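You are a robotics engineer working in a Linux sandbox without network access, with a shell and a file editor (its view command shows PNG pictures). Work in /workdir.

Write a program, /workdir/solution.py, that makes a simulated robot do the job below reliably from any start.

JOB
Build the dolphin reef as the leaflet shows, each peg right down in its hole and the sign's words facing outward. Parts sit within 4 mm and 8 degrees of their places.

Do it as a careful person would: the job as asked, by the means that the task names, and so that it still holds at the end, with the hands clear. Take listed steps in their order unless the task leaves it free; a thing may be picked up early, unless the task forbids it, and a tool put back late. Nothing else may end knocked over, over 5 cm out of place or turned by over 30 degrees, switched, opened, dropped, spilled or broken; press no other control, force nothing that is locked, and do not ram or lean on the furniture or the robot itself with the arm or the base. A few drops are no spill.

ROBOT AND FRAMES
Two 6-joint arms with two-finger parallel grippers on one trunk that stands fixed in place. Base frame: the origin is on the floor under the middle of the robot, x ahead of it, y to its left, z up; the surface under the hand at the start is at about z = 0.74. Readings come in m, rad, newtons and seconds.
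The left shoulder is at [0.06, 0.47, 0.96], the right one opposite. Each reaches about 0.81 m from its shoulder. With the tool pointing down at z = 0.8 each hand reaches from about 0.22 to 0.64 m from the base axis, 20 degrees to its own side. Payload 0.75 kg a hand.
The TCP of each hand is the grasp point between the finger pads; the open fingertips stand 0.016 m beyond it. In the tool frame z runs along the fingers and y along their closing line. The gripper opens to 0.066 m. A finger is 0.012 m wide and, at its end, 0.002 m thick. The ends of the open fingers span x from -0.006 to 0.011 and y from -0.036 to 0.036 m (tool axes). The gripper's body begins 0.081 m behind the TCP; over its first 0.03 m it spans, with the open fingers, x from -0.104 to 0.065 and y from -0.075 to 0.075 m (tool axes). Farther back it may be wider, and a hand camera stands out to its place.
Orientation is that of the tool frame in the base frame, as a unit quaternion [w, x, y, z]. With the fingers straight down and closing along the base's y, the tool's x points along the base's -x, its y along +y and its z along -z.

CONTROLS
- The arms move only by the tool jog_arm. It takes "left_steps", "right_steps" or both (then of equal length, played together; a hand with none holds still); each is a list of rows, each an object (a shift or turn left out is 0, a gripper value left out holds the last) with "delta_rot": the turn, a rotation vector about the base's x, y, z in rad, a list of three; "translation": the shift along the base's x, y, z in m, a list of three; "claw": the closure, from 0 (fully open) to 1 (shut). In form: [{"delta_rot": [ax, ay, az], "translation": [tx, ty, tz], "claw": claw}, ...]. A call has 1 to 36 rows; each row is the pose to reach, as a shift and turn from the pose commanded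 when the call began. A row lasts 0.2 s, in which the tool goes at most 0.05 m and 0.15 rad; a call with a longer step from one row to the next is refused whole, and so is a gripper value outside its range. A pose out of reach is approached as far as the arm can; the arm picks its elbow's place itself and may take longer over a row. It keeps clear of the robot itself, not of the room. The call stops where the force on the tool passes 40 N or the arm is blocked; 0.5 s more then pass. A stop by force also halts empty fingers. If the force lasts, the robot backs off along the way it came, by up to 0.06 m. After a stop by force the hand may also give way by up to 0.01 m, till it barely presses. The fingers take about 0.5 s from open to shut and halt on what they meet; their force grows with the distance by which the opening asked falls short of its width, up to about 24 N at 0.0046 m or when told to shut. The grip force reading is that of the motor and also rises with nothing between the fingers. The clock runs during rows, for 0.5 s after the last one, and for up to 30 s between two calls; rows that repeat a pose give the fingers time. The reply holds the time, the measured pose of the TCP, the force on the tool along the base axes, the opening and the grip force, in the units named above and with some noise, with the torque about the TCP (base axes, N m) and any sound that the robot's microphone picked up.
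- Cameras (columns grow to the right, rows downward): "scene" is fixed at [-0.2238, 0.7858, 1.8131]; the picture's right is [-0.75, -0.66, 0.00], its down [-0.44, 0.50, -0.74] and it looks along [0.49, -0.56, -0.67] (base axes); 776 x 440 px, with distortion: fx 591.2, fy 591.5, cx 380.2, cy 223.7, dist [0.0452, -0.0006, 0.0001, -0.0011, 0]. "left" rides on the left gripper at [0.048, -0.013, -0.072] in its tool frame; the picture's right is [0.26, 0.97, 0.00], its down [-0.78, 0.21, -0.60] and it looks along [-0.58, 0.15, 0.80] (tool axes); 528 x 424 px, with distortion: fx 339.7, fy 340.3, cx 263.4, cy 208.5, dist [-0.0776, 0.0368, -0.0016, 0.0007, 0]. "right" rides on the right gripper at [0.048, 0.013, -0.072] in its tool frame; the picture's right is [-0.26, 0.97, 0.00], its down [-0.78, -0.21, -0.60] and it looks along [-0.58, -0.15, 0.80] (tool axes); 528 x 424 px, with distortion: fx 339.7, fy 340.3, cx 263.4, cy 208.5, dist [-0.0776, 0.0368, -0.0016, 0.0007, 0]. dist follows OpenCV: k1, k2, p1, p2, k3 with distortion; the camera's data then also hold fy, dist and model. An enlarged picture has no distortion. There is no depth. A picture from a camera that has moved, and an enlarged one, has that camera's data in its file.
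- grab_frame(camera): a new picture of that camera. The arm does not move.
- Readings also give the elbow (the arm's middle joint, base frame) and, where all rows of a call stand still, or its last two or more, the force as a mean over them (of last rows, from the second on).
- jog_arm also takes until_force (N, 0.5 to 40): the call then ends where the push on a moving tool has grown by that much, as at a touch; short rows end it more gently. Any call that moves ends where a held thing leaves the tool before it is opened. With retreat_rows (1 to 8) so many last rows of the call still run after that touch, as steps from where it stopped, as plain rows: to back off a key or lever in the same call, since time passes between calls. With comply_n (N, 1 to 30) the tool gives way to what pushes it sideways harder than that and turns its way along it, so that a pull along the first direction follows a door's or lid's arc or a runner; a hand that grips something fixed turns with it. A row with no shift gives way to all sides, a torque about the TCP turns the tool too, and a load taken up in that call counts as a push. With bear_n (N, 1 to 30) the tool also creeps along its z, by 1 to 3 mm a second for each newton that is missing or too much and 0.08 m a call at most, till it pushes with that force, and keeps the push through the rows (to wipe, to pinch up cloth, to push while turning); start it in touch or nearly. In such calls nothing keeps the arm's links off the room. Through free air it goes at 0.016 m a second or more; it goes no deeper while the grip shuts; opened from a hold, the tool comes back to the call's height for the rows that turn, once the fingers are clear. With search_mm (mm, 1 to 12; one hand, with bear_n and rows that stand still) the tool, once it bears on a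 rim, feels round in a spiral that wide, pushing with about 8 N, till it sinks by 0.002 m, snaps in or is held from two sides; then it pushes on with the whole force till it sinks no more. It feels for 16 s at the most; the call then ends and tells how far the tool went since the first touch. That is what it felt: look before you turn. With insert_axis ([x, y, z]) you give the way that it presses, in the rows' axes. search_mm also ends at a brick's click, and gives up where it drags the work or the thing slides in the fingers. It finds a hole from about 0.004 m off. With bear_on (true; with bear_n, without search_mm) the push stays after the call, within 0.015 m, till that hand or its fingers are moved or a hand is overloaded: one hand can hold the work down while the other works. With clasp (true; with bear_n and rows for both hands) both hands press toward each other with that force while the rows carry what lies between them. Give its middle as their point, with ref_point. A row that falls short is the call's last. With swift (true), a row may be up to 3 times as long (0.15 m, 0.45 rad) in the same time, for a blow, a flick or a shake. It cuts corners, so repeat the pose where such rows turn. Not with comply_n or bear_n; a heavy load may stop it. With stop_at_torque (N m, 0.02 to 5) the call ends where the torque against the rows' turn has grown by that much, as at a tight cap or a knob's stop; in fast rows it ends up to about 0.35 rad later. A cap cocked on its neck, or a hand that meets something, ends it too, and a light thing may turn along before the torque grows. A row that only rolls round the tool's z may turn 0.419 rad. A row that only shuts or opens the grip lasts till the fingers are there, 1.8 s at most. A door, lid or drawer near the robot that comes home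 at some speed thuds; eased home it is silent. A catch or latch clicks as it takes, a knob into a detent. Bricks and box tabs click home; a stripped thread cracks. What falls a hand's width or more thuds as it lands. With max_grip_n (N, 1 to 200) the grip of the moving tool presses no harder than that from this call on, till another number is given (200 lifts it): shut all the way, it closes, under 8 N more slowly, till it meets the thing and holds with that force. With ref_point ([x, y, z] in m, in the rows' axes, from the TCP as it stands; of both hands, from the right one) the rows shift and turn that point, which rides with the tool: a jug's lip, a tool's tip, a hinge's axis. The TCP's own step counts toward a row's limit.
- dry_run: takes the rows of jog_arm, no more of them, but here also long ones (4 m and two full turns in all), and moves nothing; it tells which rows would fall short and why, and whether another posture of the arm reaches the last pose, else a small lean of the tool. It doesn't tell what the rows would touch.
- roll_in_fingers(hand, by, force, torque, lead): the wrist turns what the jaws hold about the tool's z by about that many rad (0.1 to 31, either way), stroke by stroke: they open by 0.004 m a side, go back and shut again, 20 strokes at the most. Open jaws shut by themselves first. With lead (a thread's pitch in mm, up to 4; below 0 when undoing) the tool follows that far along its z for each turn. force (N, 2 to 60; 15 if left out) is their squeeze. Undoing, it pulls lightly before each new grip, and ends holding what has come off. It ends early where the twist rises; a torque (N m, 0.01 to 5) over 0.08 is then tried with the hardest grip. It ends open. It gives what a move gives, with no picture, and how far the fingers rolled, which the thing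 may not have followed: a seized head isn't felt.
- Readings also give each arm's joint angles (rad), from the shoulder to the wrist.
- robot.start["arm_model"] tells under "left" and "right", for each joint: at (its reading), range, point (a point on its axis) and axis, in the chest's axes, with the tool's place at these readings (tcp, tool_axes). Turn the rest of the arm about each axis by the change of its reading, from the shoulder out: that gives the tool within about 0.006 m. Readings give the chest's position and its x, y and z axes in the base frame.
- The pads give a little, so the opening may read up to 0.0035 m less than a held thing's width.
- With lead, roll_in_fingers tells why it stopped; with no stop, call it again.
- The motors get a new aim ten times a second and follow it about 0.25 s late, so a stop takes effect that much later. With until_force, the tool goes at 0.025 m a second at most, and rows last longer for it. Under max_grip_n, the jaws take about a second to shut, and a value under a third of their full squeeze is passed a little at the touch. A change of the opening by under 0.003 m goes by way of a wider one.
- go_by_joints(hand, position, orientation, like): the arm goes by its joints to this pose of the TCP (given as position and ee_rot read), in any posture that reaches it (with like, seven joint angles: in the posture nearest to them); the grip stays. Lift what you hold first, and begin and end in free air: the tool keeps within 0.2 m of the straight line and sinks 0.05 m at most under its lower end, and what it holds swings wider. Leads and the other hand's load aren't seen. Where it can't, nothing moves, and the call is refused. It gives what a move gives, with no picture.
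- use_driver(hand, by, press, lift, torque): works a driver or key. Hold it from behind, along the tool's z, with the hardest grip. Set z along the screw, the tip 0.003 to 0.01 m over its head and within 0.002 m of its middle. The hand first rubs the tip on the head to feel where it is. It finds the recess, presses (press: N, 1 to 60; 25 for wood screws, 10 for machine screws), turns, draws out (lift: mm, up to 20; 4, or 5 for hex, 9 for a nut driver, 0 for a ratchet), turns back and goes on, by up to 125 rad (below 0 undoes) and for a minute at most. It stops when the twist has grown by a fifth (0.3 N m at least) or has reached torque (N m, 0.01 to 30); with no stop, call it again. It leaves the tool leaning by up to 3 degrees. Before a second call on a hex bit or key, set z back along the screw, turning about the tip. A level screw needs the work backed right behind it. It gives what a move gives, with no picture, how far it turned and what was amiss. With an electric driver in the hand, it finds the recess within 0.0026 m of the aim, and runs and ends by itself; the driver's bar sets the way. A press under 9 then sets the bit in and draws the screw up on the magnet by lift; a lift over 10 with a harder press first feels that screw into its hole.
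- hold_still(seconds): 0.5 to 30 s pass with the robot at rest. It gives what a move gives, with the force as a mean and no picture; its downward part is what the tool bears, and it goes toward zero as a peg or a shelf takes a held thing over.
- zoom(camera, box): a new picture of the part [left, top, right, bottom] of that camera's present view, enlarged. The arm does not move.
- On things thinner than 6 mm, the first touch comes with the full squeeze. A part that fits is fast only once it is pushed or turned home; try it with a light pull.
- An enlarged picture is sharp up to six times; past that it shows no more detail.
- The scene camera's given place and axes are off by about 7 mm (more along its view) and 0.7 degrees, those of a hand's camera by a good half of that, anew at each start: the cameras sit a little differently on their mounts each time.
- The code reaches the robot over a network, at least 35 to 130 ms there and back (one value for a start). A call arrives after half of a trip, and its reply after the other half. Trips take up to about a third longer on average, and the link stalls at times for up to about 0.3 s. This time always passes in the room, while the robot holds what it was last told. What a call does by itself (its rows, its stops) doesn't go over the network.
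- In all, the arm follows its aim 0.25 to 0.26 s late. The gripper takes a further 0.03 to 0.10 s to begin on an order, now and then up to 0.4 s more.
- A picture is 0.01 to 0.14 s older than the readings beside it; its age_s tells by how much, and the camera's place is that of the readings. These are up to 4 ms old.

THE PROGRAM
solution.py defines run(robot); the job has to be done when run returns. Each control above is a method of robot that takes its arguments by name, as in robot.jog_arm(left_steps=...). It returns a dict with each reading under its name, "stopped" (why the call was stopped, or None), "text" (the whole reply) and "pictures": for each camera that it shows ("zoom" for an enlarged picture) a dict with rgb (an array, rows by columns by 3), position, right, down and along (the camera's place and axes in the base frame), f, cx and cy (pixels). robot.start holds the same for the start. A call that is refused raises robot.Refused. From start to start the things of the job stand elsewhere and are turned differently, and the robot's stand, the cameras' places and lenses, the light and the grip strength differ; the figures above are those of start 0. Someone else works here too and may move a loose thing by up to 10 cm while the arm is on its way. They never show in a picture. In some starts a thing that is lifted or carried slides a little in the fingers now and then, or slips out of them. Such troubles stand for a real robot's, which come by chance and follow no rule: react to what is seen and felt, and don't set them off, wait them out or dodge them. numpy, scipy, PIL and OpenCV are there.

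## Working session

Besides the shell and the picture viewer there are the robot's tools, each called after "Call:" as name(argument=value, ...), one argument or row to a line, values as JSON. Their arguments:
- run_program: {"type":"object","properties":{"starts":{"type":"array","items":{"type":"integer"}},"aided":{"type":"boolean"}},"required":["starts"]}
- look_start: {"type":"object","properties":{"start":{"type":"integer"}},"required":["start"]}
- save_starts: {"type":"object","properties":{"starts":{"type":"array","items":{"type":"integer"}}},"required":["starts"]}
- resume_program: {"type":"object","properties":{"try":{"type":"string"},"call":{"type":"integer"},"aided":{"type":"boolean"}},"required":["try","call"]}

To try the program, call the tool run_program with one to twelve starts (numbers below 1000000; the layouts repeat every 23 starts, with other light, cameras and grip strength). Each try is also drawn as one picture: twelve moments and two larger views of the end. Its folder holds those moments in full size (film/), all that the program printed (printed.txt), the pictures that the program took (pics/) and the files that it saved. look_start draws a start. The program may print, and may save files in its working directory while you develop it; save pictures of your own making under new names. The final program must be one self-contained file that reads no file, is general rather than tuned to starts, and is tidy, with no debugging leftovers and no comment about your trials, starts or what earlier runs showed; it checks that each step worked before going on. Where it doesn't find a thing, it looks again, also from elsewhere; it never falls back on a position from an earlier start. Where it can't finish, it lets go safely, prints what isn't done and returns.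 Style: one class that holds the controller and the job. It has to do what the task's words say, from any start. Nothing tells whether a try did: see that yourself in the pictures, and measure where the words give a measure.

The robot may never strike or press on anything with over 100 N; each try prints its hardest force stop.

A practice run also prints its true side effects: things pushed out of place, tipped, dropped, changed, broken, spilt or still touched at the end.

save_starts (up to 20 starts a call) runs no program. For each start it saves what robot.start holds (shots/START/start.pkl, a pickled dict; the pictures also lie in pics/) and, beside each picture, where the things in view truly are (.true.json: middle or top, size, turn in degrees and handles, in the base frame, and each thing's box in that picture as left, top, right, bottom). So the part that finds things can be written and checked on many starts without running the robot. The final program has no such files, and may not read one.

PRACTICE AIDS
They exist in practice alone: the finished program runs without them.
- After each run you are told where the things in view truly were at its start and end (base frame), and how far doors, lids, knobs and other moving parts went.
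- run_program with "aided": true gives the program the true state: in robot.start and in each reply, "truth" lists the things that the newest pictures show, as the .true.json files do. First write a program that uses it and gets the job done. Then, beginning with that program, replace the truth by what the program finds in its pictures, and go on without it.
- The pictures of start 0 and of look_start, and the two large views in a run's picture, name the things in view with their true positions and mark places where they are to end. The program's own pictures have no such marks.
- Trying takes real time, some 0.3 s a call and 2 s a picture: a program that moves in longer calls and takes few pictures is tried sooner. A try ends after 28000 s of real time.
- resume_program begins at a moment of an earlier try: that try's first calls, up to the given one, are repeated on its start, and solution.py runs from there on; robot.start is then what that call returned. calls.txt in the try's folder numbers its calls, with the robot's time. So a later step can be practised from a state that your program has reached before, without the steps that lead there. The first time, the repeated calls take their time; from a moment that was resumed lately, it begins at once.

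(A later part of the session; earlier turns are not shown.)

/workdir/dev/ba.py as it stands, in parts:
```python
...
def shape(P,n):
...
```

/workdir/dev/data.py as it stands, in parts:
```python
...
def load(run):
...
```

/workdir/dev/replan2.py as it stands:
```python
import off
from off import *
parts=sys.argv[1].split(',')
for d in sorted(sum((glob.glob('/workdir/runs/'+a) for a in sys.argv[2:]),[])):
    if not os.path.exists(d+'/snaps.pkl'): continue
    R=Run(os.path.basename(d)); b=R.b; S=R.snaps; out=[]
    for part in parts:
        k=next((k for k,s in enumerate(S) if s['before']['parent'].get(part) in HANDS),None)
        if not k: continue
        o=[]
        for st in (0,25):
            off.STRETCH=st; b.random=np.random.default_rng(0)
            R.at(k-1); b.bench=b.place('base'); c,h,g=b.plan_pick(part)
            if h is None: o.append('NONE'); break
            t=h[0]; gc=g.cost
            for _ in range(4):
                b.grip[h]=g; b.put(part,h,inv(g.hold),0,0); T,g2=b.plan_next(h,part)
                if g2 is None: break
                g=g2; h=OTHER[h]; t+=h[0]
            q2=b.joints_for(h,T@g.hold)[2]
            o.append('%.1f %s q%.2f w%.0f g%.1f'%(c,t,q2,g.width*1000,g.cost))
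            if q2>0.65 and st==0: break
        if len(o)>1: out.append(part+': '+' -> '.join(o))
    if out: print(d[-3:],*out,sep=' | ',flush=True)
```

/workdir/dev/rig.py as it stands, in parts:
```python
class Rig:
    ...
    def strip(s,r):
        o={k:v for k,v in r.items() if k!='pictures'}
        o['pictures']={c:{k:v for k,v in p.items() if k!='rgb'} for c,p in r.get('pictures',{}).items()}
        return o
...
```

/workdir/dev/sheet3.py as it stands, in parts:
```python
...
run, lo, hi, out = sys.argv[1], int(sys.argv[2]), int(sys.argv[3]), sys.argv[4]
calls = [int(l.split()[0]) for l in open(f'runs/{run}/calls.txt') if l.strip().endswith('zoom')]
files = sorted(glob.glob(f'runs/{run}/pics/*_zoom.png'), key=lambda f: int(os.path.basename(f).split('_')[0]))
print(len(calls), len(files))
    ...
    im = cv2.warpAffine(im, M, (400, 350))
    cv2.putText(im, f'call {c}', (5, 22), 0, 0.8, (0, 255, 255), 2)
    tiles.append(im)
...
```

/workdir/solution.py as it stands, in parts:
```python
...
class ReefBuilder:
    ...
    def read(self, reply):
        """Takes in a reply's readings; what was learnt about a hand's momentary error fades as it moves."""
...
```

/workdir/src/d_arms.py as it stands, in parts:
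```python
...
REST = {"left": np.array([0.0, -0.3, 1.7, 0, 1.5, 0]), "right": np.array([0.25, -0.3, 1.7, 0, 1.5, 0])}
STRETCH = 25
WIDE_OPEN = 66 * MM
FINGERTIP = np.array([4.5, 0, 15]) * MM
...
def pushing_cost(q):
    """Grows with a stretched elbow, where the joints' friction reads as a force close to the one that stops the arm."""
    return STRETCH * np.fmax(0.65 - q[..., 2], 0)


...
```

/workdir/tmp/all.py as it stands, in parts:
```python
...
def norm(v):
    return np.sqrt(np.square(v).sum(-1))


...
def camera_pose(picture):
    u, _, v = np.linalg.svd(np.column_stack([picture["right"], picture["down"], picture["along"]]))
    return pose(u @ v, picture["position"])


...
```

```bash
cd /workdir && sed -i 's/for st in (0,25)/for st in (0,40)/' dev/replan2.py && P="orange coral,short wave,medium wave,tall wave,turtle,small dolphin,medium dolphin,large dolphin"; (timeout 540 ./py dev/replan2.py "$P" '023_*' '027_*' '021_*' > tmp/a.txt 2>&1 &); timeout 540 ./py dev/replan2.py "$P" '024_*' '025_*' '020_*' > tmp/b.txt 2>&1; sleep 15; cat tmp/a.txt tmp/b.txt
```

```text
180 | orange coral: 11.0 l q0.54 w40 g3.6 -> 12.0 lr q0.77 w40 g3.6
185 | turtle: 5.0 r q0.58 w36 g-0.0 -> 5.1 r q0.71 w36 g-0.0
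190 | orange coral: 10.2 l q0.57 w40 g3.6 -> 11.8 lr q0.78 w40 g3.6
162 | turtle: 5.1 r q0.58 w36 g-0.0 -> 5.2 r q0.71 w36 g-0.0
174 | orange coral: 10.3 l q0.59 w40 g3.6 -> 11.8 lr q0.81 w40 g3.6
197 | orange coral: 10.1 l q0.60 w40 g3.6 -> 12.0 l q0.60 w40 g3.6
203 | orange coral: 11.0 l q0.55 w40 g3.6 -> 12.0 lr q0.77 w40 g3.6
206 | turtle: 3.4 r q0.63 w36 g-0.0 -> 4.2 r q0.63 w36 g-0.0
```

```bash
cd /workdir && sed -i 's/for st in (0,40)/for st in (0,50)/' dev/replan2.py && (timeout 400 ./py dev/replan2.py "orange coral" '024_start197' '025_start213' '027_start243' > tmp/a.txt 2>&1 &); cd /workdir; timeout 400 ./py dev/replan2.py "small dolphin,medium dolphin,large dolphin" '025_*' '020_*' > tmp/b.txt 2>&1; sleep 30; cat tmp/a.txt tmp/b.txt
python3 - <<'EOF'
p='/workdir/src/d_arms.py'; s=open(p).read()
s=s.replace('STRETCH = 25\n','').replace('STRETCH *','50 *')
open(p,'w').write(s)
EOF
./mk && ./py dev/lint.py; awk 'length>120' solution.py; diff tmp/solution_final_033.py solution.py; md5sum solution.py
```

```text
197 | orange coral: 10.1 l q0.60 w40 g3.6 -> 12.0 lr q0.81 w40 g3.6
213 | orange coral: 10.0 l q0.59 w40 g3.6 -> 11.8 lr q0.78 w40 g3.6
243 | orange coral: 10.3 l q0.59 w40 g3.6 -> 12.0 lr q0.82 w40 g3.6
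215 | medium dolphin: 6.9 r q0.56 w21 g3.0 -> 9.5 rl q0.68 w21 g1.5
220 | medium dolphin: 5.9 r q0.57 w22 g2.4 -> 5.9 r q0.83 w21 g3.0
2090 solution.py
nodoc __init__
709a710,714
> def pushing_cost(q):
>     """Grows with a stretched elbow, where the joints' friction reads as a force close to the one that stops the arm."""
>     return 50 * np.fmax(0.65 - q[..., 2], 0)
> 
> 
1286a1292
>         costs += pushing_cost(self.joints_for(hand, seats[:, None] @ grips.pose))
2da383fe337272b948c59611dfa2c271  solution.py
```

Call:
run_program(
  starts=[322,324,327,328,329,330,332,335,336,338,340,344],
)

```text
start 322: the program ran to its end; ended at 792 s after 473 calls; force stops 0; side effects: none; picture: runs/035_start322/film.png
truly, at the start (base frame, m): orange coral middle [0.449, 0.286, 0.779], turned -87.0 degrees; pink coral middle [0.454, 0.186, 0.774], turned -87.0 degrees; green seaweed middle [0.354, 0.392, 0.781], turned 110.0 degrees; tall wave middle [0.549, 0.425, 0.763], turned -5.0 degrees; medium wave middle [0.684, 0.184, 0.792], turned -84.0 degrees; short wave middle [0.687, 0.404, 0.749], turned -50.0 degrees; pegged turtle middle [0.308, -0.12, 0.759], turned -140.0 degrees; title sign middle [0.401, -0.336, 0.766], turned -96.0 degrees; large leaping dolphin middle [0.57, -0.403, 0.804], turned -96.0 degrees; medium leaping dolphin middle [0.49, -0.344, 0.802], turned -96.0 degrees; small leaping dolphin middle [0.476, -0.473, 0.798], turned -96.0 degrees; reef base middle [0.548, -0.058, 0.761], turned -90.0 degrees; drying board middle [0.537, 0.241, 0.75], turned -87.0 degrees; drying board middle [0.479, -0.403, 0.764], turned -96.0 degrees
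truly, at the end (base frame, m): orange coral middle [0.611, -0.043, 0.801], turned -90.0 degrees; pink coral middle [0.537, -0.173, 0.796], turned -90.0 degrees; green seaweed middle [0.541, 0.075, 0.81], turned -90.0 degrees; tall wave middle [0.604, -0.123, 0.838], turned -89.0 degrees; medium wave middle [0.577, 0.02, 0.822], turned -90.0 degrees; short wave middle [0.537, -0.085, 0.804], turned -90.0 degrees; pegged turtle middle [0.499, 0.006, 0.788], turned -86.0 degrees; title sign middle [0.479, -0.095, 0.788], turned -90.0 degrees; large leaping dolphin middle [0.604, -0.113, 0.923], turned -89.0 degrees; medium leaping dolphin middle [0.577, 0.028, 0.888], turned -89.0 degrees; small leaping dolphin middle [0.537, -0.078, 0.85], turned -91.0 degrees; hammer snout middle [0.459, 0.484, 0.747], turned -84.0 degrees; drying board middle [0.482, -0.4, 0.764], turned -97.0 degrees; side fin middle [0.459, 0.567, 0.748], turned -90.0 degrees; hinge pin middle [0.579, 0.495, 0.761], turned -80.0 degrees; hinge pin middle [0.578, 0.538, 0.761], turned -90.0 degrees
The dolphin reef is built.

start 324: the program ran to its end; ended at 923 s after 502 calls; force stops 0; side effects: none; picture: runs/035_start324/film.png
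truly, at the start (base frame, m): orange coral middle [0.448, 0.28, 0.779], turned -88.0 degrees; pink coral middle [0.452, 0.18, 0.774], turned -88.0 degrees; green seaweed middle [0.414, 0.385, 0.781], turned 67.0 degrees; tall wave middle [0.588, 0.37, 0.809], turned 164.0 degrees; medium wave middle [0.718, 0.188, 0.792], turned 13.0 degrees; short wave middle [0.751, 0.346, 0.775], turned -59.0 degrees; pegged turtle middle [0.717, -0.383, 0.759], turned -106.0 degrees; title sign middle [0.446, -0.315, 0.766], turned -106.0 degrees; large leaping dolphin middle [0.601, -0.41, 0.804], turned -106.0 degrees; medium leaping dolphin middle [0.533, -0.338, 0.802], turned -106.0 degrees; small leaping dolphin middle [0.497, -0.463, 0.798], turned -106.0 degrees; side fin middle [0.464, 0.652, 0.748], turned -90.0 degrees; side fin middle [0.459, 0.567, 0.748], turned -90.0 degrees; hinge pin middle [0.578, 0.626, 0.761], turned -90.0 degrees; shark head middle [0.554, 0.768, 0.761], turned -90.0 degrees; reef base middle [0.548, -0.058, 0.761], turned -90.0 degrees
truly, at the end (base frame, m): orange coral middle [0.611, -0.043, 0.801], turned -90.0 degrees; pink coral middle [0.537, -0.173, 0.796], turned -90.0 degrees; green seaweed middle [0.541, 0.075, 0.81], turned -90.0 degrees; tall wave middle [0.604, -0.123, 0.838], turned -90.0 degrees; medium wave middle [0.577, 0.02, 0.822], turned -90.0 degrees; short wave middle [0.537, -0.085, 0.804], turned -90.0 degrees; pegged turtle middle [0.499, 0.006, 0.788], turned -86.0 degrees; title sign middle [0.479, -0.095, 0.788], turned -90.0 degrees; large leaping dolphin middle [0.605, -0.113, 0.923], turned -90.0 degrees; medium leaping dolphin middle [0.577, 0.029, 0.888], turned -92.0 degrees; small leaping dolphin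 middle [0.538, -0.078, 0.85], turned -90.0 degrees; hammer snout middle [0.459, 0.485, 0.747], turned -84.0 degrees; side fin middle [0.459, 0.567, 0.748], turned -90.0 degrees; drying board middle [0.514, -0.393, 0.764], turned -106.0 degrees; hinge pin middle [0.578, 0.494, 0.761], turned -90.0 degrees; hinge pin middle [0.578, 0.538, 0.761], turned -90.0 degrees
The dolphin reef is built.

start 327: the program ran to its end; ended at 869 s after 485 calls; force stops 0; side effects: none; picture: runs/035_start327/film.png
truly, at the start (base frame, m): orange coral middle [0.463, 0.294, 0.779], turned -93.0 degrees; pink coral middle [0.459, 0.194, 0.774], turned -93.0 degrees; green seaweed middle [0.365, 0.345, 0.781], turned -145.0 degrees; tall wave middle [0.56, 0.434, 0.78], turned 95.0 degrees; medium wave middle [0.302, 0.261, 0.792], turned 116.0 degrees; short wave middle [0.666, 0.393, 0.749], turned -13.0 degrees; pegged turtle middle [0.299, -0.449, 0.759], turned 98.0 degrees; title sign middle [0.414, -0.303, 0.766], turned -92.0 degrees; large leaping dolphin middle [0.588, -0.356, 0.804], turned -92.0 degrees; medium leaping dolphin middle [0.504, -0.304, 0.802], turned -92.0 degrees; reef base middle [0.548, -0.058, 0.761], turned -90.0 degrees; drying board middle [0.497, -0.364, 0.764], turned -92.0 degrees; drying board middle [0.546, 0.241, 0.75], turned -93.0 degrees
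truly, at the end (base frame, m): orange coral middle [0.611, -0.043, 0.801], turned 90.0 degrees; pink coral middle [0.537, -0.173, 0.796], turned -90.0 degrees; green seaweed middle [0.541, 0.075, 0.81], turned -90.0 degrees; tall wave middle [0.604, -0.123, 0.838], turned -90.0 degrees; medium wave middle [0.577, 0.02, 0.822], turned -89.0 degrees; short wave middle [0.537, -0.085, 0.804], turned -90.0 degrees; pegged turtle middle [0.499, 0.006, 0.788], turned -90.0 degrees; title sign middle [0.479, -0.095, 0.788], turned -90.0 degrees; large leaping dolphin middle [0.604, -0.113, 0.923], turned -91.0 degrees; medium leaping dolphin middle [0.577, 0.028, 0.888], turned -89.0 degrees; small leaping dolphin middle [0.537, -0.078, 0.85], turned -90.0 degrees; hammer snout middle [0.459, 0.484, 0.747], turned -84.0 degrees; side fin middle [0.459, 0.567, 0.748], turned -90.0 degrees; drying board middle [0.501, -0.362, 0.764], turned -92.0 degrees; hinge pin middle [0.578, 0.494, 0.761], turned -154.0 degrees; hinge pin middle [0.578, 0.538, 0.761], turned -90.0 degrees
The dolphin reef is built.

start 328: the program ran to its end; ended at 1468 s after 754 calls; force stops 0; side effects: none; picture: runs/035_start328/film.png
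truly, at the start (base frame, m): orange coral middle [0.454, 0.35, 0.779], turned -90.0 degrees; pink coral middle [0.454, 0.25, 0.774], turned -90.0 degrees; green seaweed middle [0.548, 0.433, 0.781], turned -76.0 degrees; tall wave middle [0.745, 0.257, 0.809], turned 33.0 degrees; medium wave middle [0.709, 0.431, 0.792], turned 58.0 degrees; short wave middle [0.729, 0.325, 0.775], turned -11.0 degrees; pegged turtle middle [0.443, -0.498, 0.759], turned -92.0 degrees; title sign middle [0.43, -0.263, 0.766], turned -84.0 degrees; large leaping dolphin middle [0.609, -0.293, 0.804], turned -84.0 degrees; medium leaping dolphin middle [0.519, -0.252, 0.802], turned -84.0 degrees; small leaping dolphin middle [0.532, -0.381, 0.798], turned -84.0 degrees; side fin middle [0.464, 0.702, 0.748], turned -90.0 degrees; side fin middle [0.459, 0.617, 0.748], turned -90.0 degrees; hammer snout middle [0.459, 0.535, 0.747], turned -84.0 degrees; hinge pin middle [0.578, 0.676, 0.761], turned -90.0 degrees; shark head middle [0.554, 0.818, 0.761], turned -90.0 degrees
truly, at the end (base frame, m): orange coral middle [0.611, 0.007, 0.801], turned 90.0 degrees; pink coral middle [0.537, -0.123, 0.796], turned 90.0 degrees; green seaweed middle [0.541, 0.125, 0.81], turned -90.0 degrees; tall wave middle [0.604, -0.073, 0.838], turned -90.0 degrees; medium wave middle [0.577, 0.07, 0.822], turned -90.0 degrees; short wave middle [0.537, -0.035, 0.804], turned -90.0 degrees; pegged turtle middle [0.499, 0.056, 0.788], turned -91.0 degrees; title sign middle [0.479, -0.045, 0.788], turned -90.0 degrees; large leaping dolphin middle [0.604, -0.062, 0.923], turned -90.0 degrees; medium leaping dolphin middle [0.578, 0.078, 0.888], turned -90.0 degrees; small leaping dolphin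 middle [0.537, -0.028, 0.85], turned -91.0 degrees; hammer snout middle [0.459, 0.535, 0.747], turned -84.0 degrees; side fin middle [0.459, 0.617, 0.748], turned -90.0 degrees; drying board middle [0.521, -0.311, 0.764], turned -84.0 degrees; hinge pin middle [0.578, 0.588, 0.761], turned -90.0 degrees; hinge pin middle [0.578, 0.632, 0.761], turned -90.0 degrees
Trouble: not in its hole any more: sign.
Trouble: the sign's words face inward.
Trouble: the sign is not right down in its hole.
Trouble: the sign's words face inward.
Trouble: the sign's words face inward.
The dolphin reef is built.

start 329: the program ran to its end; ended at 871 s after 486 calls; force stops 0; side effects: none; picture: runs/035_start329/film.png
truly, at the start (base frame, m): orange coral middle [0.396, 0.379, 0.779], turned -98.0 degrees; pink coral middle [0.383, 0.279, 0.774], turned -98.0 degrees; green seaweed middle [0.37, 0.082, 0.781], turned -47.0 degrees; tall wave middle [0.535, 0.508, 0.749], turned -179.0 degrees; medium wave middle [0.357, 0.006, 0.792], turned 144.0 degrees; short wave middle [0.452, 0.186, 0.775], turned 177.0 degrees; pegged turtle middle [0.373, -0.155, 0.759], turned -68.0 degrees; title sign middle [0.444, -0.296, 0.766], turned -101.0 degrees; large leaping dolphin middle [0.607, -0.375, 0.804], turned -101.0 degrees; medium leaping dolphin middle [0.532, -0.31, 0.802], turned -101.0 degrees; small leaping dolphin middle [0.508, -0.438, 0.798], turned -101.0 degrees; reef base middle [0.548, -0.008, 0.761], turned -90.0 degrees; drying board middle [0.474, 0.318, 0.75], turned -98.0 degrees; drying board middle [0.516, -0.368, 0.764], turned -101.0 degrees
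truly, at the end (base frame, m): orange coral middle [0.611, 0.007, 0.801], turned -90.0 degrees; pink coral middle [0.537, -0.123, 0.796], turned 90.0 degrees; green seaweed middle [0.541, 0.125, 0.81], turned -90.0 degrees; tall wave middle [0.604, -0.073, 0.838], turned -90.0 degrees; medium wave middle [0.577, 0.07, 0.822], turned -90.0 degrees; short wave middle [0.537, -0.035, 0.804], turned -90.0 degrees; pegged turtle middle [0.499, 0.056, 0.788], turned -90.0 degrees; title sign middle [0.479, -0.045, 0.788], turned -90.0 degrees; large leaping dolphin middle [0.604, -0.063, 0.923], turned -91.0 degrees; medium leaping dolphin middle [0.577, 0.078, 0.888], turned -90.0 degrees; small leaping dolphin middle [0.537, -0.029, 0.85], turned -90.0 degrees; hammer snout middle [0.455, 0.532, 0.747], turned -86.0 degrees; drying board middle [0.517, -0.368, 0.764], turned -101.0 degrees; side fin middle [0.459, 0.617, 0.748], turned -90.0 degrees; drying board middle [0.474, 0.318, 0.75], turned -97.0 degrees; hinge pin middle [0.579, 0.544, 0.761], turned -93.0 degrees
The dolphin reef is built.

start 330: the program ran to its end; ended at 990 s after 566 calls; force stops 0; side effects: none; picture: runs/035_start330/film.png
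truly, at the start (base frame, m): orange coral middle [0.504, 0.3, 0.779], turned -90.0 degrees; pink coral middle [0.504, 0.2, 0.774], turned -90.0 degrees; green seaweed middle [0.41, 0.101, 0.781], turned -179.0 degrees; tall wave middle [0.773, 0.356, 0.809], turned -47.0 degrees; medium wave middle [0.754, 0.29, 0.792], turned 6.0 degrees; short wave middle [0.338, 0.335, 0.775], turned -122.0 degrees; pegged turtle middle [0.39, -0.305, 0.759], turned -134.0 degrees; title sign middle [0.519, -0.356, 0.766], turned -81.0 degrees; large leaping dolphin middle [0.699, -0.375, 0.804], turned -81.0 degrees; medium leaping dolphin middle [0.607, -0.34, 0.802], turned -81.0 degrees; small leaping dolphin middle [0.628, -0.468, 0.798], turned -81.0 degrees; reef base middle [0.598, -0.058, 0.761], turned -90.0 degrees; drying board middle [0.589, 0.25, 0.75], turned -90.0 degrees; drying board middle [0.612, -0.4, 0.764], turned -81.0 degrees
truly, at the end (base frame, m): orange coral middle [0.661, -0.043, 0.801], turned -90.0 degrees; pink coral middle [0.587, -0.173, 0.796], turned -90.0 degrees; green seaweed middle [0.591, 0.075, 0.81], turned 89.0 degrees; tall wave middle [0.654, -0.123, 0.838], turned -90.0 degrees; medium wave middle [0.627, 0.02, 0.822], turned -90.0 degrees; short wave middle [0.587, -0.085, 0.804], turned -90.0 degrees; pegged turtle middle [0.549, 0.006, 0.788], turned -90.0 degrees; title sign middle [0.529, -0.095, 0.788], turned -90.0 degrees; large leaping dolphin middle [0.654, -0.113, 0.923], turned -90.0 degrees; medium leaping dolphin middle [0.627, 0.028, 0.888], turned -91.0 degrees; small leaping dolphin middle [0.588, -0.079, 0.85], turned -90.0 degrees; hammer snout middle [0.509, 0.484, 0.747], turned -84.0 degrees; side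 fin middle [0.509, 0.567, 0.748], turned -90.0 degrees; hinge pin middle [0.628, 0.494, 0.761], turned -90.0 degrees; hinge pin middle [0.628, 0.538, 0.761], turned -90.0 degrees; drying board middle [0.613, -0.399, 0.764], turned -81.0 degrees
The dolphin reef is built.

start 332: the program ran to its end; ended at 909 s after 526 calls; force stops 0; side effects: none; picture: runs/035_start332/film.png
truly, at the start (base frame, m): orange coral middle [0.454, 0.3, 0.779], turned -90.0 degrees; pink coral middle [0.454, 0.2, 0.774], turned -90.0 degrees; green seaweed middle [0.507, 0.421, 0.781], turned 131.0 degrees; tall wave middle [0.673, 0.348, 0.809], turned 91.0 degrees; medium wave middle [0.4, 0.142, 0.792], turned 102.0 degrees; short wave middle [0.364, 0.331, 0.775], turned -77.0 degrees; pegged turtle middle [0.338, -0.031, 0.759], turned 117.0 degrees; title sign middle [0.418, -0.346, 0.766], turned -98.0 degrees; large leaping dolphin middle [0.585, -0.417, 0.804], turned -98.0 degrees; medium leaping dolphin middle [0.508, -0.356, 0.802], turned -98.0 degrees; small leaping dolphin middle [0.49, -0.485, 0.798], turned -98.0 degrees; reef base middle [0.548, -0.058, 0.761], turned -90.0 degrees; drying board middle [0.539, 0.25, 0.75], turned -90.0 degrees; drying board middle [0.494, -0.415, 0.764], turned -98.0 degrees
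truly, at the end (base frame, m): orange coral middle [0.611, -0.043, 0.801], turned -90.0 degrees; pink coral middle [0.537, -0.173, 0.796], turned -90.0 degrees; green seaweed middle [0.541, 0.075, 0.81], turned -90.0 degrees; tall wave middle [0.604, -0.123, 0.838], turned -91.0 degrees; medium wave middle [0.577, 0.02, 0.822], turned -89.0 degrees; short wave middle [0.537, -0.085, 0.804], turned -90.0 degrees; pegged turtle middle [0.499, 0.006, 0.788], turned -90.0 degrees; title sign middle [0.479, -0.095, 0.788], turned -90.0 degrees; large leaping dolphin middle [0.605, -0.113, 0.923], turned -92.0 degrees; medium leaping dolphin middle [0.577, 0.028, 0.888], turned -90.0 degrees; small leaping dolphin middle [0.537, -0.078, 0.85], turned -91.0 degrees; hammer snout middle [0.459, 0.484, 0.747], turned -84.0 degrees; drying board middle [0.499, -0.413, 0.764], turned -98.0 degrees; side fin middle [0.459, 0.567, 0.748], turned -90.0 degrees; hinge pin middle [0.578, 0.626, 0.761], turned -90.0 degrees; small back fin middle [0.632, 0.52, 0.772], turned -90.0 degrees
Trouble: the tall wave is not right down in its hole.
The dolphin reef is built.

start 335: the program ran to its end; ended at 799 s after 468 calls; force stops 0; side effects: none; picture: runs/035_start335/film.png
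truly, at the start (base frame, m): orange coral middle [0.437, 0.333, 0.779], turned -87.0 degrees; pink coral middle [0.441, 0.233, 0.774], turned -87.0 degrees; green seaweed middle [0.686, 0.24, 0.781], turned 157.0 degrees; tall wave middle [0.578, 0.459, 0.809], turned -48.0 degrees; medium wave middle [0.45, 0.446, 0.792], turned 148.0 degrees; short wave middle [0.391, 0.125, 0.775], turned -104.0 degrees; pegged turtle middle [0.278, -0.021, 0.759], turned 70.0 degrees; title sign middle [0.415, -0.346, 0.766], turned -62.0 degrees; large leaping dolphin middle [0.592, -0.305, 0.804], turned -62.0 degrees; medium leaping dolphin middle [0.494, -0.302, 0.802], turned -62.0 degrees; small leaping dolphin middle [0.555, -0.416, 0.798], turned -62.0 degrees; drying board middle [0.524, 0.287, 0.75], turned -87.0 degrees; reef base middle [0.548, -0.008, 0.761], turned -90.0 degrees; drying board middle [0.518, -0.357, 0.764], turned -62.0 degrees; hammer snout middle [0.459, 0.535, 0.747], turned -84.0 degrees
truly, at the end (base frame, m): orange coral middle [0.611, 0.007, 0.801], turned 90.0 degrees; pink coral middle [0.537, -0.123, 0.796], turned -90.0 degrees; green seaweed middle [0.541, 0.125, 0.81], turned 90.0 degrees; tall wave middle [0.604, -0.073, 0.838], turned -90.0 degrees; medium wave middle [0.577, 0.07, 0.822], turned -90.0 degrees; short wave middle [0.537, -0.035, 0.804], turned -90.0 degrees; pegged turtle middle [0.499, 0.056, 0.788], turned -90.0 degrees; title sign middle [0.479, -0.045, 0.788], turned -90.0 degrees; large leaping dolphin middle [0.605, -0.063, 0.923], turned -91.0 degrees; medium leaping dolphin middle [0.577, 0.078, 0.888], turned -90.0 degrees; small leaping dolphin middle [0.537, -0.028, 0.85], turned -90.0 degrees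; hammer snout middle [0.459, 0.535, 0.747], turned -84.0 degrees; drying board middle [0.518, -0.356, 0.764], turned -62.0 degrees; side fin middle [0.459, 0.617, 0.748], turned -90.0 degrees; hinge pin middle [0.578, 0.544, 0.761], turned -90.0 degrees; drying board middle [0.524, 0.287, 0.75], turned -87.0 degrees
The dolphin reef is built.

start 336: the program ran to its end; ended at 990 s after 542 calls; force stops 0; side effects: none; picture: runs/035_start336/film.png
truly, at the start (base frame, m): orange coral middle [0.454, 0.3, 0.779], turned -90.0 degrees; pink coral middle [0.454, 0.2, 0.774], turned -90.0 degrees; green seaweed middle [0.531, 0.427, 0.781], turned 5.0 degrees; tall wave middle [0.449, 0.403, 0.809], turned -11.0 degrees; medium wave middle [0.714, 0.299, 0.792], turned 153.0 degrees; short wave middle [0.395, 0.184, 0.775], turned 65.0 degrees; pegged turtle middle [0.311, -0.542, 0.755], turned -114.0 degrees; title sign middle [0.316, -0.356, 0.766], turned -71.0 degrees; large leaping dolphin middle [0.497, -0.346, 0.804], turned -71.0 degrees; medium leaping dolphin middle [0.401, -0.325, 0.802], turned -71.0 degrees; small leaping dolphin middle [0.442, -0.448, 0.798], turned -71.0 degrees; drying board middle [0.415, -0.384, 0.764], turned -71.0 degrees; drying board middle [0.539, 0.25, 0.75], turned -90.0 degrees; reef base middle [0.548, -0.058, 0.761], turned -90.0 degrees
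truly, at the end (base frame, m): orange coral middle [0.611, -0.043, 0.801], turned 90.0 degrees; pink coral middle [0.537, -0.173, 0.796], turned -90.0 degrees; green seaweed middle [0.541, 0.075, 0.81], turned 90.0 degrees; tall wave middle [0.604, -0.123, 0.838], turned -90.0 degrees; medium wave middle [0.577, 0.02, 0.822], turned -90.0 degrees; short wave middle [0.537, -0.085, 0.804], turned -90.0 degrees; pegged turtle middle [0.499, 0.006, 0.788], turned -90.0 degrees; title sign middle [0.479, -0.095, 0.788], turned -90.0 degrees; large leaping dolphin middle [0.604, -0.112, 0.923], turned -91.0 degrees; medium leaping dolphin middle [0.577, 0.028, 0.888], turned -90.0 degrees; small leaping dolphin middle [0.537, -0.078, 0.85], turned -89.0 degrees; drying board middle [0.416, -0.381, 0.764], turned -72.0 degrees; hammer snout middle [0.459, 0.485, 0.747], turned -84.0 degrees; side fin middle [0.459, 0.567, 0.748], turned -90.0 degrees; hinge pin middle [0.578, 0.494, 0.761], turned -90.0 degrees; hinge pin middle [0.578, 0.538, 0.761], turned -90.0 degrees
The dolphin reef is built.

start 338: the program ran to its end; ended at 844 s after 491 calls; force stops 0; side effects: none; picture: runs/035_start338/film.png
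truly, at the start (base frame, m): orange coral middle [0.441, 0.279, 0.779], turned -89.0 degrees; pink coral middle [0.443, 0.178, 0.774], turned -89.0 degrees; green seaweed middle [0.329, 0.078, 0.781], turned 31.0 degrees; tall wave middle [0.241, 0.142, 0.809], turned -61.0 degrees; medium wave middle [0.676, 0.308, 0.792], turned 84.0 degrees; short wave middle [0.523, 0.407, 0.775], turned -118.0 degrees; pegged turtle middle [0.27, -0.361, 0.759], turned 22.0 degrees; title sign middle [0.499, -0.344, 0.766], turned -85.0 degrees; large leaping dolphin middle [0.678, -0.375, 0.804], turned -85.0 degrees; medium leaping dolphin middle [0.589, -0.333, 0.802], turned -85.0 degrees; small leaping dolphin middle [0.601, -0.463, 0.798], turned -85.0 degrees; drying board middle [0.59, -0.394, 0.764], turned -85.0 degrees; reef base middle [0.548, -0.058, 0.761], turned -90.0 degrees; drying board middle [0.527, 0.231, 0.75], turned -89.0 degrees
truly, at the end (base frame, m): orange coral middle [0.611, -0.043, 0.801], turned 90.0 degrees; pink coral middle [0.537, -0.173, 0.796], turned 90.0 degrees; green seaweed middle [0.541, 0.075, 0.81], turned 90.0 degrees; tall wave middle [0.604, -0.123, 0.838], turned -90.0 degrees; medium wave middle [0.577, 0.02, 0.822], turned -90.0 degrees; short wave middle [0.537, -0.085, 0.804], turned -90.0 degrees; pegged turtle middle [0.499, 0.006, 0.788], turned -90.0 degrees; title sign middle [0.479, -0.095, 0.788], turned -90.0 degrees; large leaping dolphin middle [0.604, -0.113, 0.923], turned -90.0 degrees; medium leaping dolphin middle [0.577, 0.028, 0.888], turned -91.0 degrees; small leaping dolphin middle [0.537, -0.079, 0.85], turned -90.0 degrees; hammer snout middle [0.459, 0.484, 0.747], turned -84.0 degrees;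 side fin middle [0.459, 0.567, 0.748], turned -90.0 degrees; hinge pin middle [0.578, 0.494, 0.761], turned -90.0 degrees; hinge pin middle [0.578, 0.538, 0.761], turned -90.0 degrees; hinge pin middle [0.578, 0.582, 0.761], turned -90.0 degrees
The dolphin reef is built.

start 340: the program ran to its end; ended at 890 s after 521 calls; force stops 0; side effects: none; picture: runs/035_start340/film.png
truly, at the start (base frame, m): orange coral middle [0.439, 0.28, 0.779], turned -85.0 degrees; pink coral middle [0.448, 0.18, 0.774], turned -85.0 degrees; green seaweed middle [0.686, 0.169, 0.781], turned -155.0 degrees; tall wave middle [0.728, 0.293, 0.749], turned -74.0 degrees; medium wave middle [0.434, 0.403, 0.792], turned 111.0 degrees; short wave middle [0.639, 0.41, 0.775], turned 73.0 degrees; pegged turtle middle [0.458, -0.566, 0.759], turned 131.0 degrees; title sign middle [0.501, -0.324, 0.766], turned -85.0 degrees; large leaping dolphin middle [0.68, -0.355, 0.804], turned -85.0 degrees; medium leaping dolphin middle [0.591, -0.314, 0.802], turned -85.0 degrees; small leaping dolphin middle [0.603, -0.443, 0.798], turned -85.0 degrees; drying board middle [0.592, -0.374, 0.764], turned -85.0 degrees; reef base middle [0.548, -0.058, 0.761], turned -90.0 degrees; drying board middle [0.528, 0.238, 0.75], turned -85.0 degrees
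truly, at the end (base frame, m): orange coral middle [0.611, -0.043, 0.801], turned 90.0 degrees; pink coral middle [0.537, -0.173, 0.796], turned -90.0 degrees; green seaweed middle [0.541, 0.075, 0.81], turned 90.0 degrees; tall wave middle [0.604, -0.123, 0.838], turned -90.0 degrees; medium wave middle [0.577, 0.02, 0.822], turned -90.0 degrees; short wave middle [0.537, -0.085, 0.804], turned -90.0 degrees; pegged turtle middle [0.499, 0.006, 0.788], turned -90.0 degrees; title sign middle [0.479, -0.095, 0.788], turned -90.0 degrees; large leaping dolphin middle [0.604, -0.113, 0.923], turned -90.0 degrees; medium leaping dolphin middle [0.577, 0.028, 0.888], turned -91.0 degrees; small leaping dolphin middle [0.537, -0.078, 0.85], turned -91.0 degrees; hammer snout middle [0.459, 0.485, 0.747], turned -84.0 degrees; side fin middle [0.459, 0.567, 0.748], turned -90.0 degrees; hinge pin middle [0.578, 0.494, 0.761], turned -90.0 degrees; hinge pin middle [0.578, 0.538, 0.761], turned -90.0 degrees; hinge pin middle [0.578, 0.582, 0.761], turned -90.0 degrees
The dolphin reef is built.

start 344: the program ran to its end; ended at 836 s after 456 calls; force stops 0; side effects: none; picture: runs/035_start344/film.png
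truly, at the start (base frame, m): orange coral middle [0.463, 0.364, 0.779], turned -91.0 degrees; pink coral middle [0.462, 0.264, 0.774], turned -91.0 degrees; green seaweed middle [0.716, 0.282, 0.781], turned -89.0 degrees; tall wave middle [0.279, 0.397, 0.809], turned 71.0 degrees; medium wave middle [0.383, 0.096, 0.792], turned -119.0 degrees; short wave middle [0.735, 0.351, 0.775], turned -129.0 degrees; pegged turtle middle [0.351, -0.131, 0.759], turned 106.0 degrees; title sign middle [0.501, -0.328, 0.766], turned -76.0 degrees; large leaping dolphin middle [0.683, -0.332, 0.804], turned -76.0 degrees; medium leaping dolphin middle [0.588, -0.304, 0.802], turned -76.0 degrees; small leaping dolphin middle [0.62, -0.43, 0.798], turned -76.0 degrees; drying board middle [0.547, 0.313, 0.75], turned -91.0 degrees; reef base middle [0.548, -0.008, 0.761], turned -90.0 degrees; hammer snout middle [0.459, 0.535, 0.747], turned -84.0 degrees
truly, at the end (base frame, m): orange coral middle [0.611, 0.007, 0.801], turned 90.0 degrees; pink coral middle [0.537, -0.122, 0.796], turned 90.0 degrees; green seaweed middle [0.541, 0.125, 0.81], turned -91.0 degrees; tall wave middle [0.604, -0.073, 0.838], turned -90.0 degrees; medium wave middle [0.577, 0.07, 0.822], turned -91.0 degrees; short wave middle [0.537, -0.035, 0.804], turned -89.0 degrees; pegged turtle middle [0.499, 0.056, 0.788], turned -91.0 degrees; title sign middle [0.479, -0.045, 0.788], turned -90.0 degrees; large leaping dolphin middle [0.604, -0.063, 0.923], turned -90.0 degrees; medium leaping dolphin middle [0.577, 0.078, 0.888], turned -91.0 degrees; small leaping dolphin middle [0.537, -0.029, 0.85], turned -90.0 degrees; hammer snout middle [0.459, 0.535, 0.747], turned -84.0 degrees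; hinge pin middle [0.578, 0.544, 0.761], turned -90.0 degrees; hinge pin middle [0.578, 0.588, 0.761], turned -90.0 degrees; drying board middle [0.547, 0.313, 0.75], turned -91.0 degrees; hinge pin middle [0.578, 0.632, 0.761], turned -90.0 degrees
The dolphin reef is built.
```

```bash
cd /workdir && cp -r src src_035 && grep go_by runs/035_start328/calls.txt | tr '\n' ';'; echo; grep go_by runs/035_start332/calls.txt | tr '\n' ';'; echo; sed -n 1,30p src/h_find.py; sed -n 95,260p src/h_find.py; sed -n 181,203p src/i_job.py; sed -n 343,366p src/i_job.py
```

```text
1 7.9 s go_by_joints;2 8.7 s go_by_joints;553 1041.9 s go_by_joints;555 1045.2 s go_by_joints;611 1153.9 s go_by_joints;612 1154.8 s go_by_joints;636 1204.2 s go_by_joints;638 1207.5 s go_by_joints;686 1316.1 s go_by_joints;688 1319.3 s go_by_joints;
1 7.7 s go_by_joints;2 8.5 s go_by_joints;345 593.9 s go_by_joints;346 594.7 s go_by_joints;

    # ------------------------------------------------------------ finding

    def forget(self, name):
        """Gives a thing up for lost; what stands in its holes will be found again along with it."""
        spot = self.middle(name)
        for child in [child for child in self.things() if self.parent[child] == name]:
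            rider = name, self.local[child]
            self.forget(child)
            self.riders[child] = rider
        self.last_seen = spot
        for record in (self.local, self.parent, self.riders):
            record.pop(name, None)

    def support(self, point):
        """The height of what lies under a point: a fixture's top or the table."""
        for name in set(FIXTURES) & set(self.local):
            if distances(self.fields[name], apply(inv(self.place(name)), point) * (1, 1, 0) - 0.01 * UP) < 0:
                return self.place(name)[2, 3]
        return TABLE

    def watch(self, camera, part=None, at=None, size=None):
        """Takes a picture and fits the camera to its own fingers and to all that stands still, but for the part."""
        view = self.look(camera, at, size)
        if at is None:
            self.fit([view], [finger for finger, (hand, _) in FINGERS.items() if hand == camera], 0.35)
        self.fit([view], [name for name in self.things() if name != part and self.parent[name] not in HANDS], 0.3)
        return view

    def blobs(self, view, name):
        return max(results, key=lambda result: result[0])

    def kin(self, name):
        """The missing things and the loose parts that have the same paint as this one."""
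        coat = self.solids[name].coat
        return [other for other in self.missing() + self.loose_parts() if self.solids[other].coat == coat]

    def identify(self, view, names, spot, least):
        """Finds which of some things the view shows near a spot, if any, and how it stands, lies or leans."""
        guesses, best = [], (least, self.belief())
        for name in names:
            turns = rz(np.arange(-135, -40, 5) * DEG) if name in FIXTURES else [
                rz(yaw * DEG) @ R for R in self.rests[name] for yaw in range(0, 360, 15)]
            guesses += self.guesses(view, name, spot, turns)
            for on, T in (hole_of(table, name) for table in (LEAFLET, DRYING) if name in table):
                if on in self.local and norm((self.place(on) @ T)[:2, 3] - spot[:2]) < 0.15:
                    best = max(best, self.try_guess(view, name, T, on), key=lambda result: result[0])
        for scatter in (0.3, 0.15, 0):
            guesses = sorted(guesses, key=lambda guess: -guess[0])[:6]
            fair = max([0.22] + [0.8 * guess[0] for guess in guesses])
            fits = [self.try_guess(view, name, T) for score, name, T in guesses if score > fair]
            best = max([best, *fits], key=lambda result: result[0])
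            if best[0] > SURE_FIT or fair < 0.3 or names[0] in FIXTURES or not scatter:
                break
            guesses = [leaning for _, name, T in guesses[:4] for leaning in self.guesses(
                view, name, apply(T, self.solids[name].centre),
                Rotation.from_rotvec(self.random.normal(0, scatter, (40, 3))).as_matrix() @ T[:3, :3])[:2]]
        self.believe(best[1])
        return best[0] > least

    def agreement(self, view, name, whole=True):
        """How well a thing's outline lies on the view's edges; taken as a whole, less where much of it is hidden."""
        trace = self.trace(view, name, self.screens(view.camera))
        if trace is None:
            return 0
        step = int(np.clip(0.7 * MM / trace.pixel_size, 1, 3))
        edges = find_edges(view, trace.pixels, trace.directions, trace.paints, step, 4)
        sureness = match_edges(*edges, np.zeros(len(trace.pixels)), 1.5 * step)[1]
        return sureness.mean() * (min(1, 0.3 + trace.share) if whole else 1)

    def missing(self):
        return [name for name in (*FIXTURES, *LEAFLET) if name not in self.local and name not in self.riders]

    def wanted(self):
        """The missing things, but for those that have been searched for in vain and are not needed yet."""
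        return set(self.missing()) - self.unfound

    def review(self, view, part=None):
        """Forgets the loose things, other than the part, that should be in plain view and are not."""
        for trace in self.traces([view], [name for name in self.things() if not self.parent[name] and name != part]):
            if trace.share > 0.6 and len(trace.points) > 30 and self.agreement(view, trace.name) < POOR_FIT:
                self.forget(trace.name)

    def scan(self, camera):
        """Looks for the missing things with one camera from where it is, paint by paint."""
        if camera in HANDS:
            self.open_wide(camera)
        view = self.watch(camera)
        self.review(view)
        for coat in dict.fromkeys(self.solids[name].coat for name in self.missing()):
            tried = []
            for _ in range(7):
                names = [name for name in self.missing() if self.solids[name].coat == coat]
                spots = names and [s for s in self.blobs(view, names[0]) if all(norm(s - t) > 0.04 for t in tried)]
                if not spots or len(tried) > len(names) + 1:
                    break
                closer = view if names[0] in FIXTURES else self.look(camera, spots[0], 0.22)
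                if not self.identify(closer, self.kin(names[0]), spots[0], self.least_fit):
                    tried.append(spots[0])

    def survey(self):
        """Looks over the bench from above its near edge till nothing is missing."""
        for hand, y, yaw in LOOKOUTS:
            if self.missing() and not self.held(hand):
                camera = pose(rz(yaw * DEG) @ ry(146 * DEG) @ rz(np.pi / 2), (0.2, y, 1.16))
                self.travel(hand, self.joints_for(hand, camera @ inv(self.local[f"{hand} camera"])))
                self.scan(hand)

    def free_hand(self, spot):
        """The empty hand on the side of a spot, or else the other."""
        hand = "right" if spot[1] < 0 else "left"
        return OTHER[hand] if self.held(hand) else hand

    def scan_over(self, spot):
        """Looks for the missing things from steeply above a spot."""
        hand = self.free_hand(spot)
        goal = self.viewpoint(hand, np.array([[*spot[:2], TABLE + 0.05]]), None, 0.3, lambda sight: 3 * sight[..., 2])
        if goal is not None:
            self.travel(hand, goal)
            self.scan(hand)

    def search(self, *needed):
        """Looks for the missing things from one place after another, first where one was last seen.

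        After a search in vain a weaker fit will do, since a part may lie on wood of nearly its own colour.
        """
        if not set(needed) <= set(self.local):
            self.unfound.clear()
        spots = [np.array([x, y]) for y in np.linspace(-0.5, 0.5, 7) for x in (0.35, 0.52, 0.68)]
        looks = [self.survey, functools.partial(self.scan, "scene")]
        if self.last_seen is not None:
            spots.sort(key=lambda spot: norm(spot - self.last_seen[:2]))
            looks.insert(0, functools.partial(self.scan_over, self.last_seen))
        for look in looks + [functools.partial(self.scan_over, spot) for spot in spots]:
            if self.wanted():
                look()
        if self.wanted():
            self.unfound, self.least_fit = set(self.missing()), max(self.least_fit - 0.03, FAIR_FIT)
            raise Trouble(f"cannot find the {' or the '.join(self.missing())}")
        self.least_fit = GOOD_FIT

    def read_sign(self, view):
        """Turns the sign's frame round where the view shows its words on the other face; tells whether it did."""
        T, camera = self.place("sign"), self.place(view.camera)
        facing = unit(apply(inv(T), camera[:3, 3]))[1]
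        grid = np.stack(np.meshgrid(np.arange(-28, 29), [4 * np.sign(facing)], [7, 12, 13, 14, 19]), -1)[0]
        points = apply(T, grid * MM)
        pixels = project(view, apply(inv(camera), points)).astype(np.float32)
        shown = in_sight(self.screens(view.camera), camera[:3, 3], points.reshape(-1, 3), "sign").reshape(-1, 5).all(1)
        shown &= np.all((pixels > 0) & (pixels < view.size), (1, 2))
        if abs(facing) < 0.35 or shown.mean() < 0.4 or self.agreement(view, "sign", whole=False) < 0.3:
            return False
        light = np.log(cv2.remap(blurred(view, 2), pixels[shown], None, cv2.INTER_LINEAR).sum(-1) + 15)
        worded = np.median(light[:, ::4].mean(1) - light[:, 1:4].mean(1)) > 0.06
        if worded == (facing < 0):
            return False
        self.put("sign", self.parent["sign"], self.local["sign"] @ pose(rz(np.pi)), 1.5, 1.5)
        return True

    def locate(self, view, part):
        """Fits a part to a view, and identifies it anew where it fits badly; tells whether it is there."""
        self.fit([view], [part])
        fit, before, spot = self.agreement(view, part, whole=False), self.belief(), self.middle(part)
        if self.parent[part]:
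            # The turtle's colour is close to the base's, so its outline is faint there.
            return fit > (FAINT_FIT if part == "turtle" else POOR_FIT)
        if fit < SURE_FIT:
            self.forget(part)
            if self.identify(view, self.kin(part), spot, max(fit + 0.05, GOOD_FIT)):
                return True
            self.believe(before)
        return fit > 0.3

    def inspect(self, part):
        """Takes a close look at a part, from its flat side if it may be, and searches for it if it has gone."""
        for _ in range(4):
            self.search(part)
            T, spot = self.place(part), self.middle(part)
            hand = self.free_hand(spot)
            goal = self.viewpoint(hand, apply(T, self.corners[part]), part, 0.26,
                                  lambda sight: 3 * np.abs(sight[..., 2] + 0.7) - 2 * np.abs(sight @ T[:3, 1]))
            if goal is None:
                return
            self.travel(hand, goal)
            self.open_wide(hand)
            self.review(self.watch(hand, part), part)
            if part in self.local:
                self.loosen(part, (1, 1, 0.3), (0.5, 0.5, 2), pose(T[:3, :3].T))
                view = self.look(hand, spot, 0.2)
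                if not self.locate(view, part):
                    self.forget(part)
                elif part == "sign":
                    self.read_sign(view)
            if part in self.local and not self.wanted():
                return
        raise Trouble(f"the {part} cannot be made out")
    def peg_views(self, hand, part):
        """Both hands' pictures of a part at its hole; a wave that bears the hole may have rocked in its own."""
        on = LEAFLET[part][0]
        self.loosen(on, 0, 0.6 * (on in LEAFLET))
        views = [self.watch(OTHER[hand], part, apply(self.seat(part), 0.03 * UP), 0.13), self.watch(hand, part)]
        if on in LEAFLET and max(self.agreement(view, on, whole=False) for view in views) < GOOD_FIT:
            self.loosen(on, 0, 1)
            self.fit(views, [on])
        return views

    def watch_peg(self, hand, part):
        """Fits the held part and what it goes into to both hands' pictures."""
        views, on = self.peg_views(hand, part), LEAFLET[part][0]
        if max(self.agreement(view, on, whole=False) for view in views) < POOR_FIT:
            self.forget(on)
            raise Trouble(f"the {on} is not where it was expected")
        if not self.track(hand, views, 1, 2):
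            raise Trouble(f"the {part} cannot be made out in the {hand} hand")
        if part == "sign" and self.read_sign(views[0]):
            raise Trouble("the sign's words face inward")
        q = self.joints_for(hand, self.seat(part) @ inv(self.local[part]))
        if joint_room(q) < -0.06 or self.clearance(hand, q[None], ignore=(part,), alone=True) < -6 * MM:
            raise Trouble(f"the {part} cannot be pushed home as it is held")
    def look_over(self, hand, parts):
        """Looks at parts of the reef from the front; gives those that are not seen to stand in their holes."""
        tops, sound = np.array([self.middle(part) + self.solids[part].radius * UP for part in parts]), []
        goal = self.viewpoint(hand, tops, None, 0.3, lambda sight: 3 * np.abs(sight[..., 2] + 0.5) - sight[..., 0])
        if goal is not None:
            self.travel(hand, goal)
            self.open_wide(hand)
            view = self.watch(hand)
            for part in (trace.name for trace in self.traces([view], parts) if trace.share > 0.5):
                self.loosen(part, (0.2, 0.2, 0.7), 0.5)
                if self.fit([view], [part]) > POOR_FIT and self.is_seated(part):
                    sound.append(part)
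        return [part for part in parts if part not in sound]

    def check_reef(self):
        """Looks at every part once more; one that does not stand in its hole counts as not done."""
        unsure = [part for part in self.done if part in self.local]
        for hand in HANDS:
            if unsure:
                unsure = self.look_over(hand, unsure)
        for part in unsure:
            self.attempt(self.inspect, part)
        self.take_stock()
```

View /workdir/runs/035_start328/film.png

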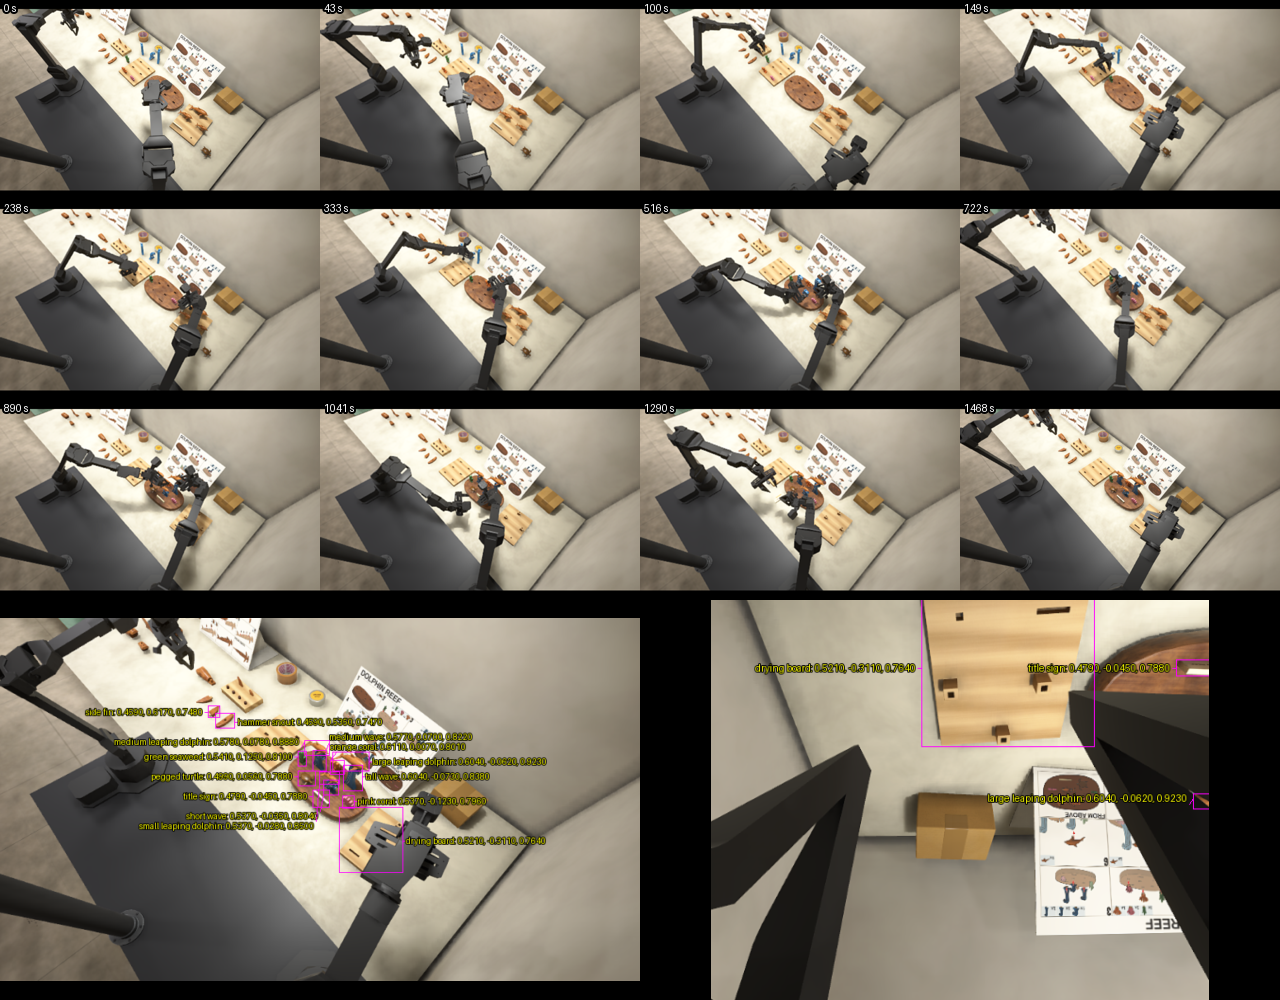

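```bash
cd /workdir && cat > dev/sheet4.py <<'EOF'
import sys, glob, os, json, cv2, numpy as np
run, lo, hi, out = sys.argv[1], int(sys.argv[2]), int(sys.argv[3]), sys.argv[4]
at=np.array(eval(sys.argv[5]))
calls = [int(l.split()[0]) for l in open(f'runs/{run}/calls.txt') if l.strip().endswith('zoom')]
files = sorted(glob.glob(f'runs/{run}/pics/*_zoom.png'), key=lambda f: int(os.path.basename(f).split('_')[0]))
tiles = []
for c, f in zip(calls, files):
    if not lo <= c <= hi: continue
    meta = json.load(open(f[:-4] + '.json'))
    v=at-meta['position']; a=np.cross(meta['right'],meta['down']); off=np.linalg.norm(v-a*(v@a))
    if meta['f']<400 or off>0.04: continue
    im = cv2.imread(f); print(c,os.path.basename(f),end='; ')
    r, d = np.array(meta['right']), np.array(meta['down'])
    ang = np.degrees(np.arctan2(r[2], -d[2]))
    im = cv2.resize(im, (400, int(400 * im.shape[0] / im.shape[1])), interpolation=cv2.INTER_AREA)
    M = cv2.getRotationMatrix2D((im.shape[1] / 2, im.shape[0] / 2), ang, 1.0)
    M[1, 2] += (300 - im.shape[0]) / 2
    im = cv2.warpAffine(im, M, (400, 300))
    cv2.putText(im, f'call {c}', (5, 22), 0, 0.8, (0, 255, 255), 2)
    tiles.append(im)
while len(tiles) % 4: tiles.append(np.zeros_like(tiles[0]))
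cv2.imwrite(out, np.vstack([np.hstack(tiles[i:i + 4]) for i in range(0, len(tiles), 4)]))
EOF
./py dev/sheet4.py 035_start328 300 760 tmp/s.png "(0.479,-0.045,0.80)"
```

```text
Traceback (most recent call last):
  File "/workdir/dev/sheet4.py", line 22, in <module>
    cv2.imwrite(out, np.vstack([np.hstack(tiles[i:i + 4]) for i in range(0, len(tiles), 4)]))
                     ~~~~~~~~~^^^^^^^^^^^^^^^^^^^^^^^^^^^^^^^^^^^^^^^^^^^^^^^^^^^^^^^^^^^^^^
ValueError: need at least one array to concatenate
```

View /workdir/tmp/s.png

```text
The path /workdir/tmp/s.png does not exist. Please provide a valid path.
```

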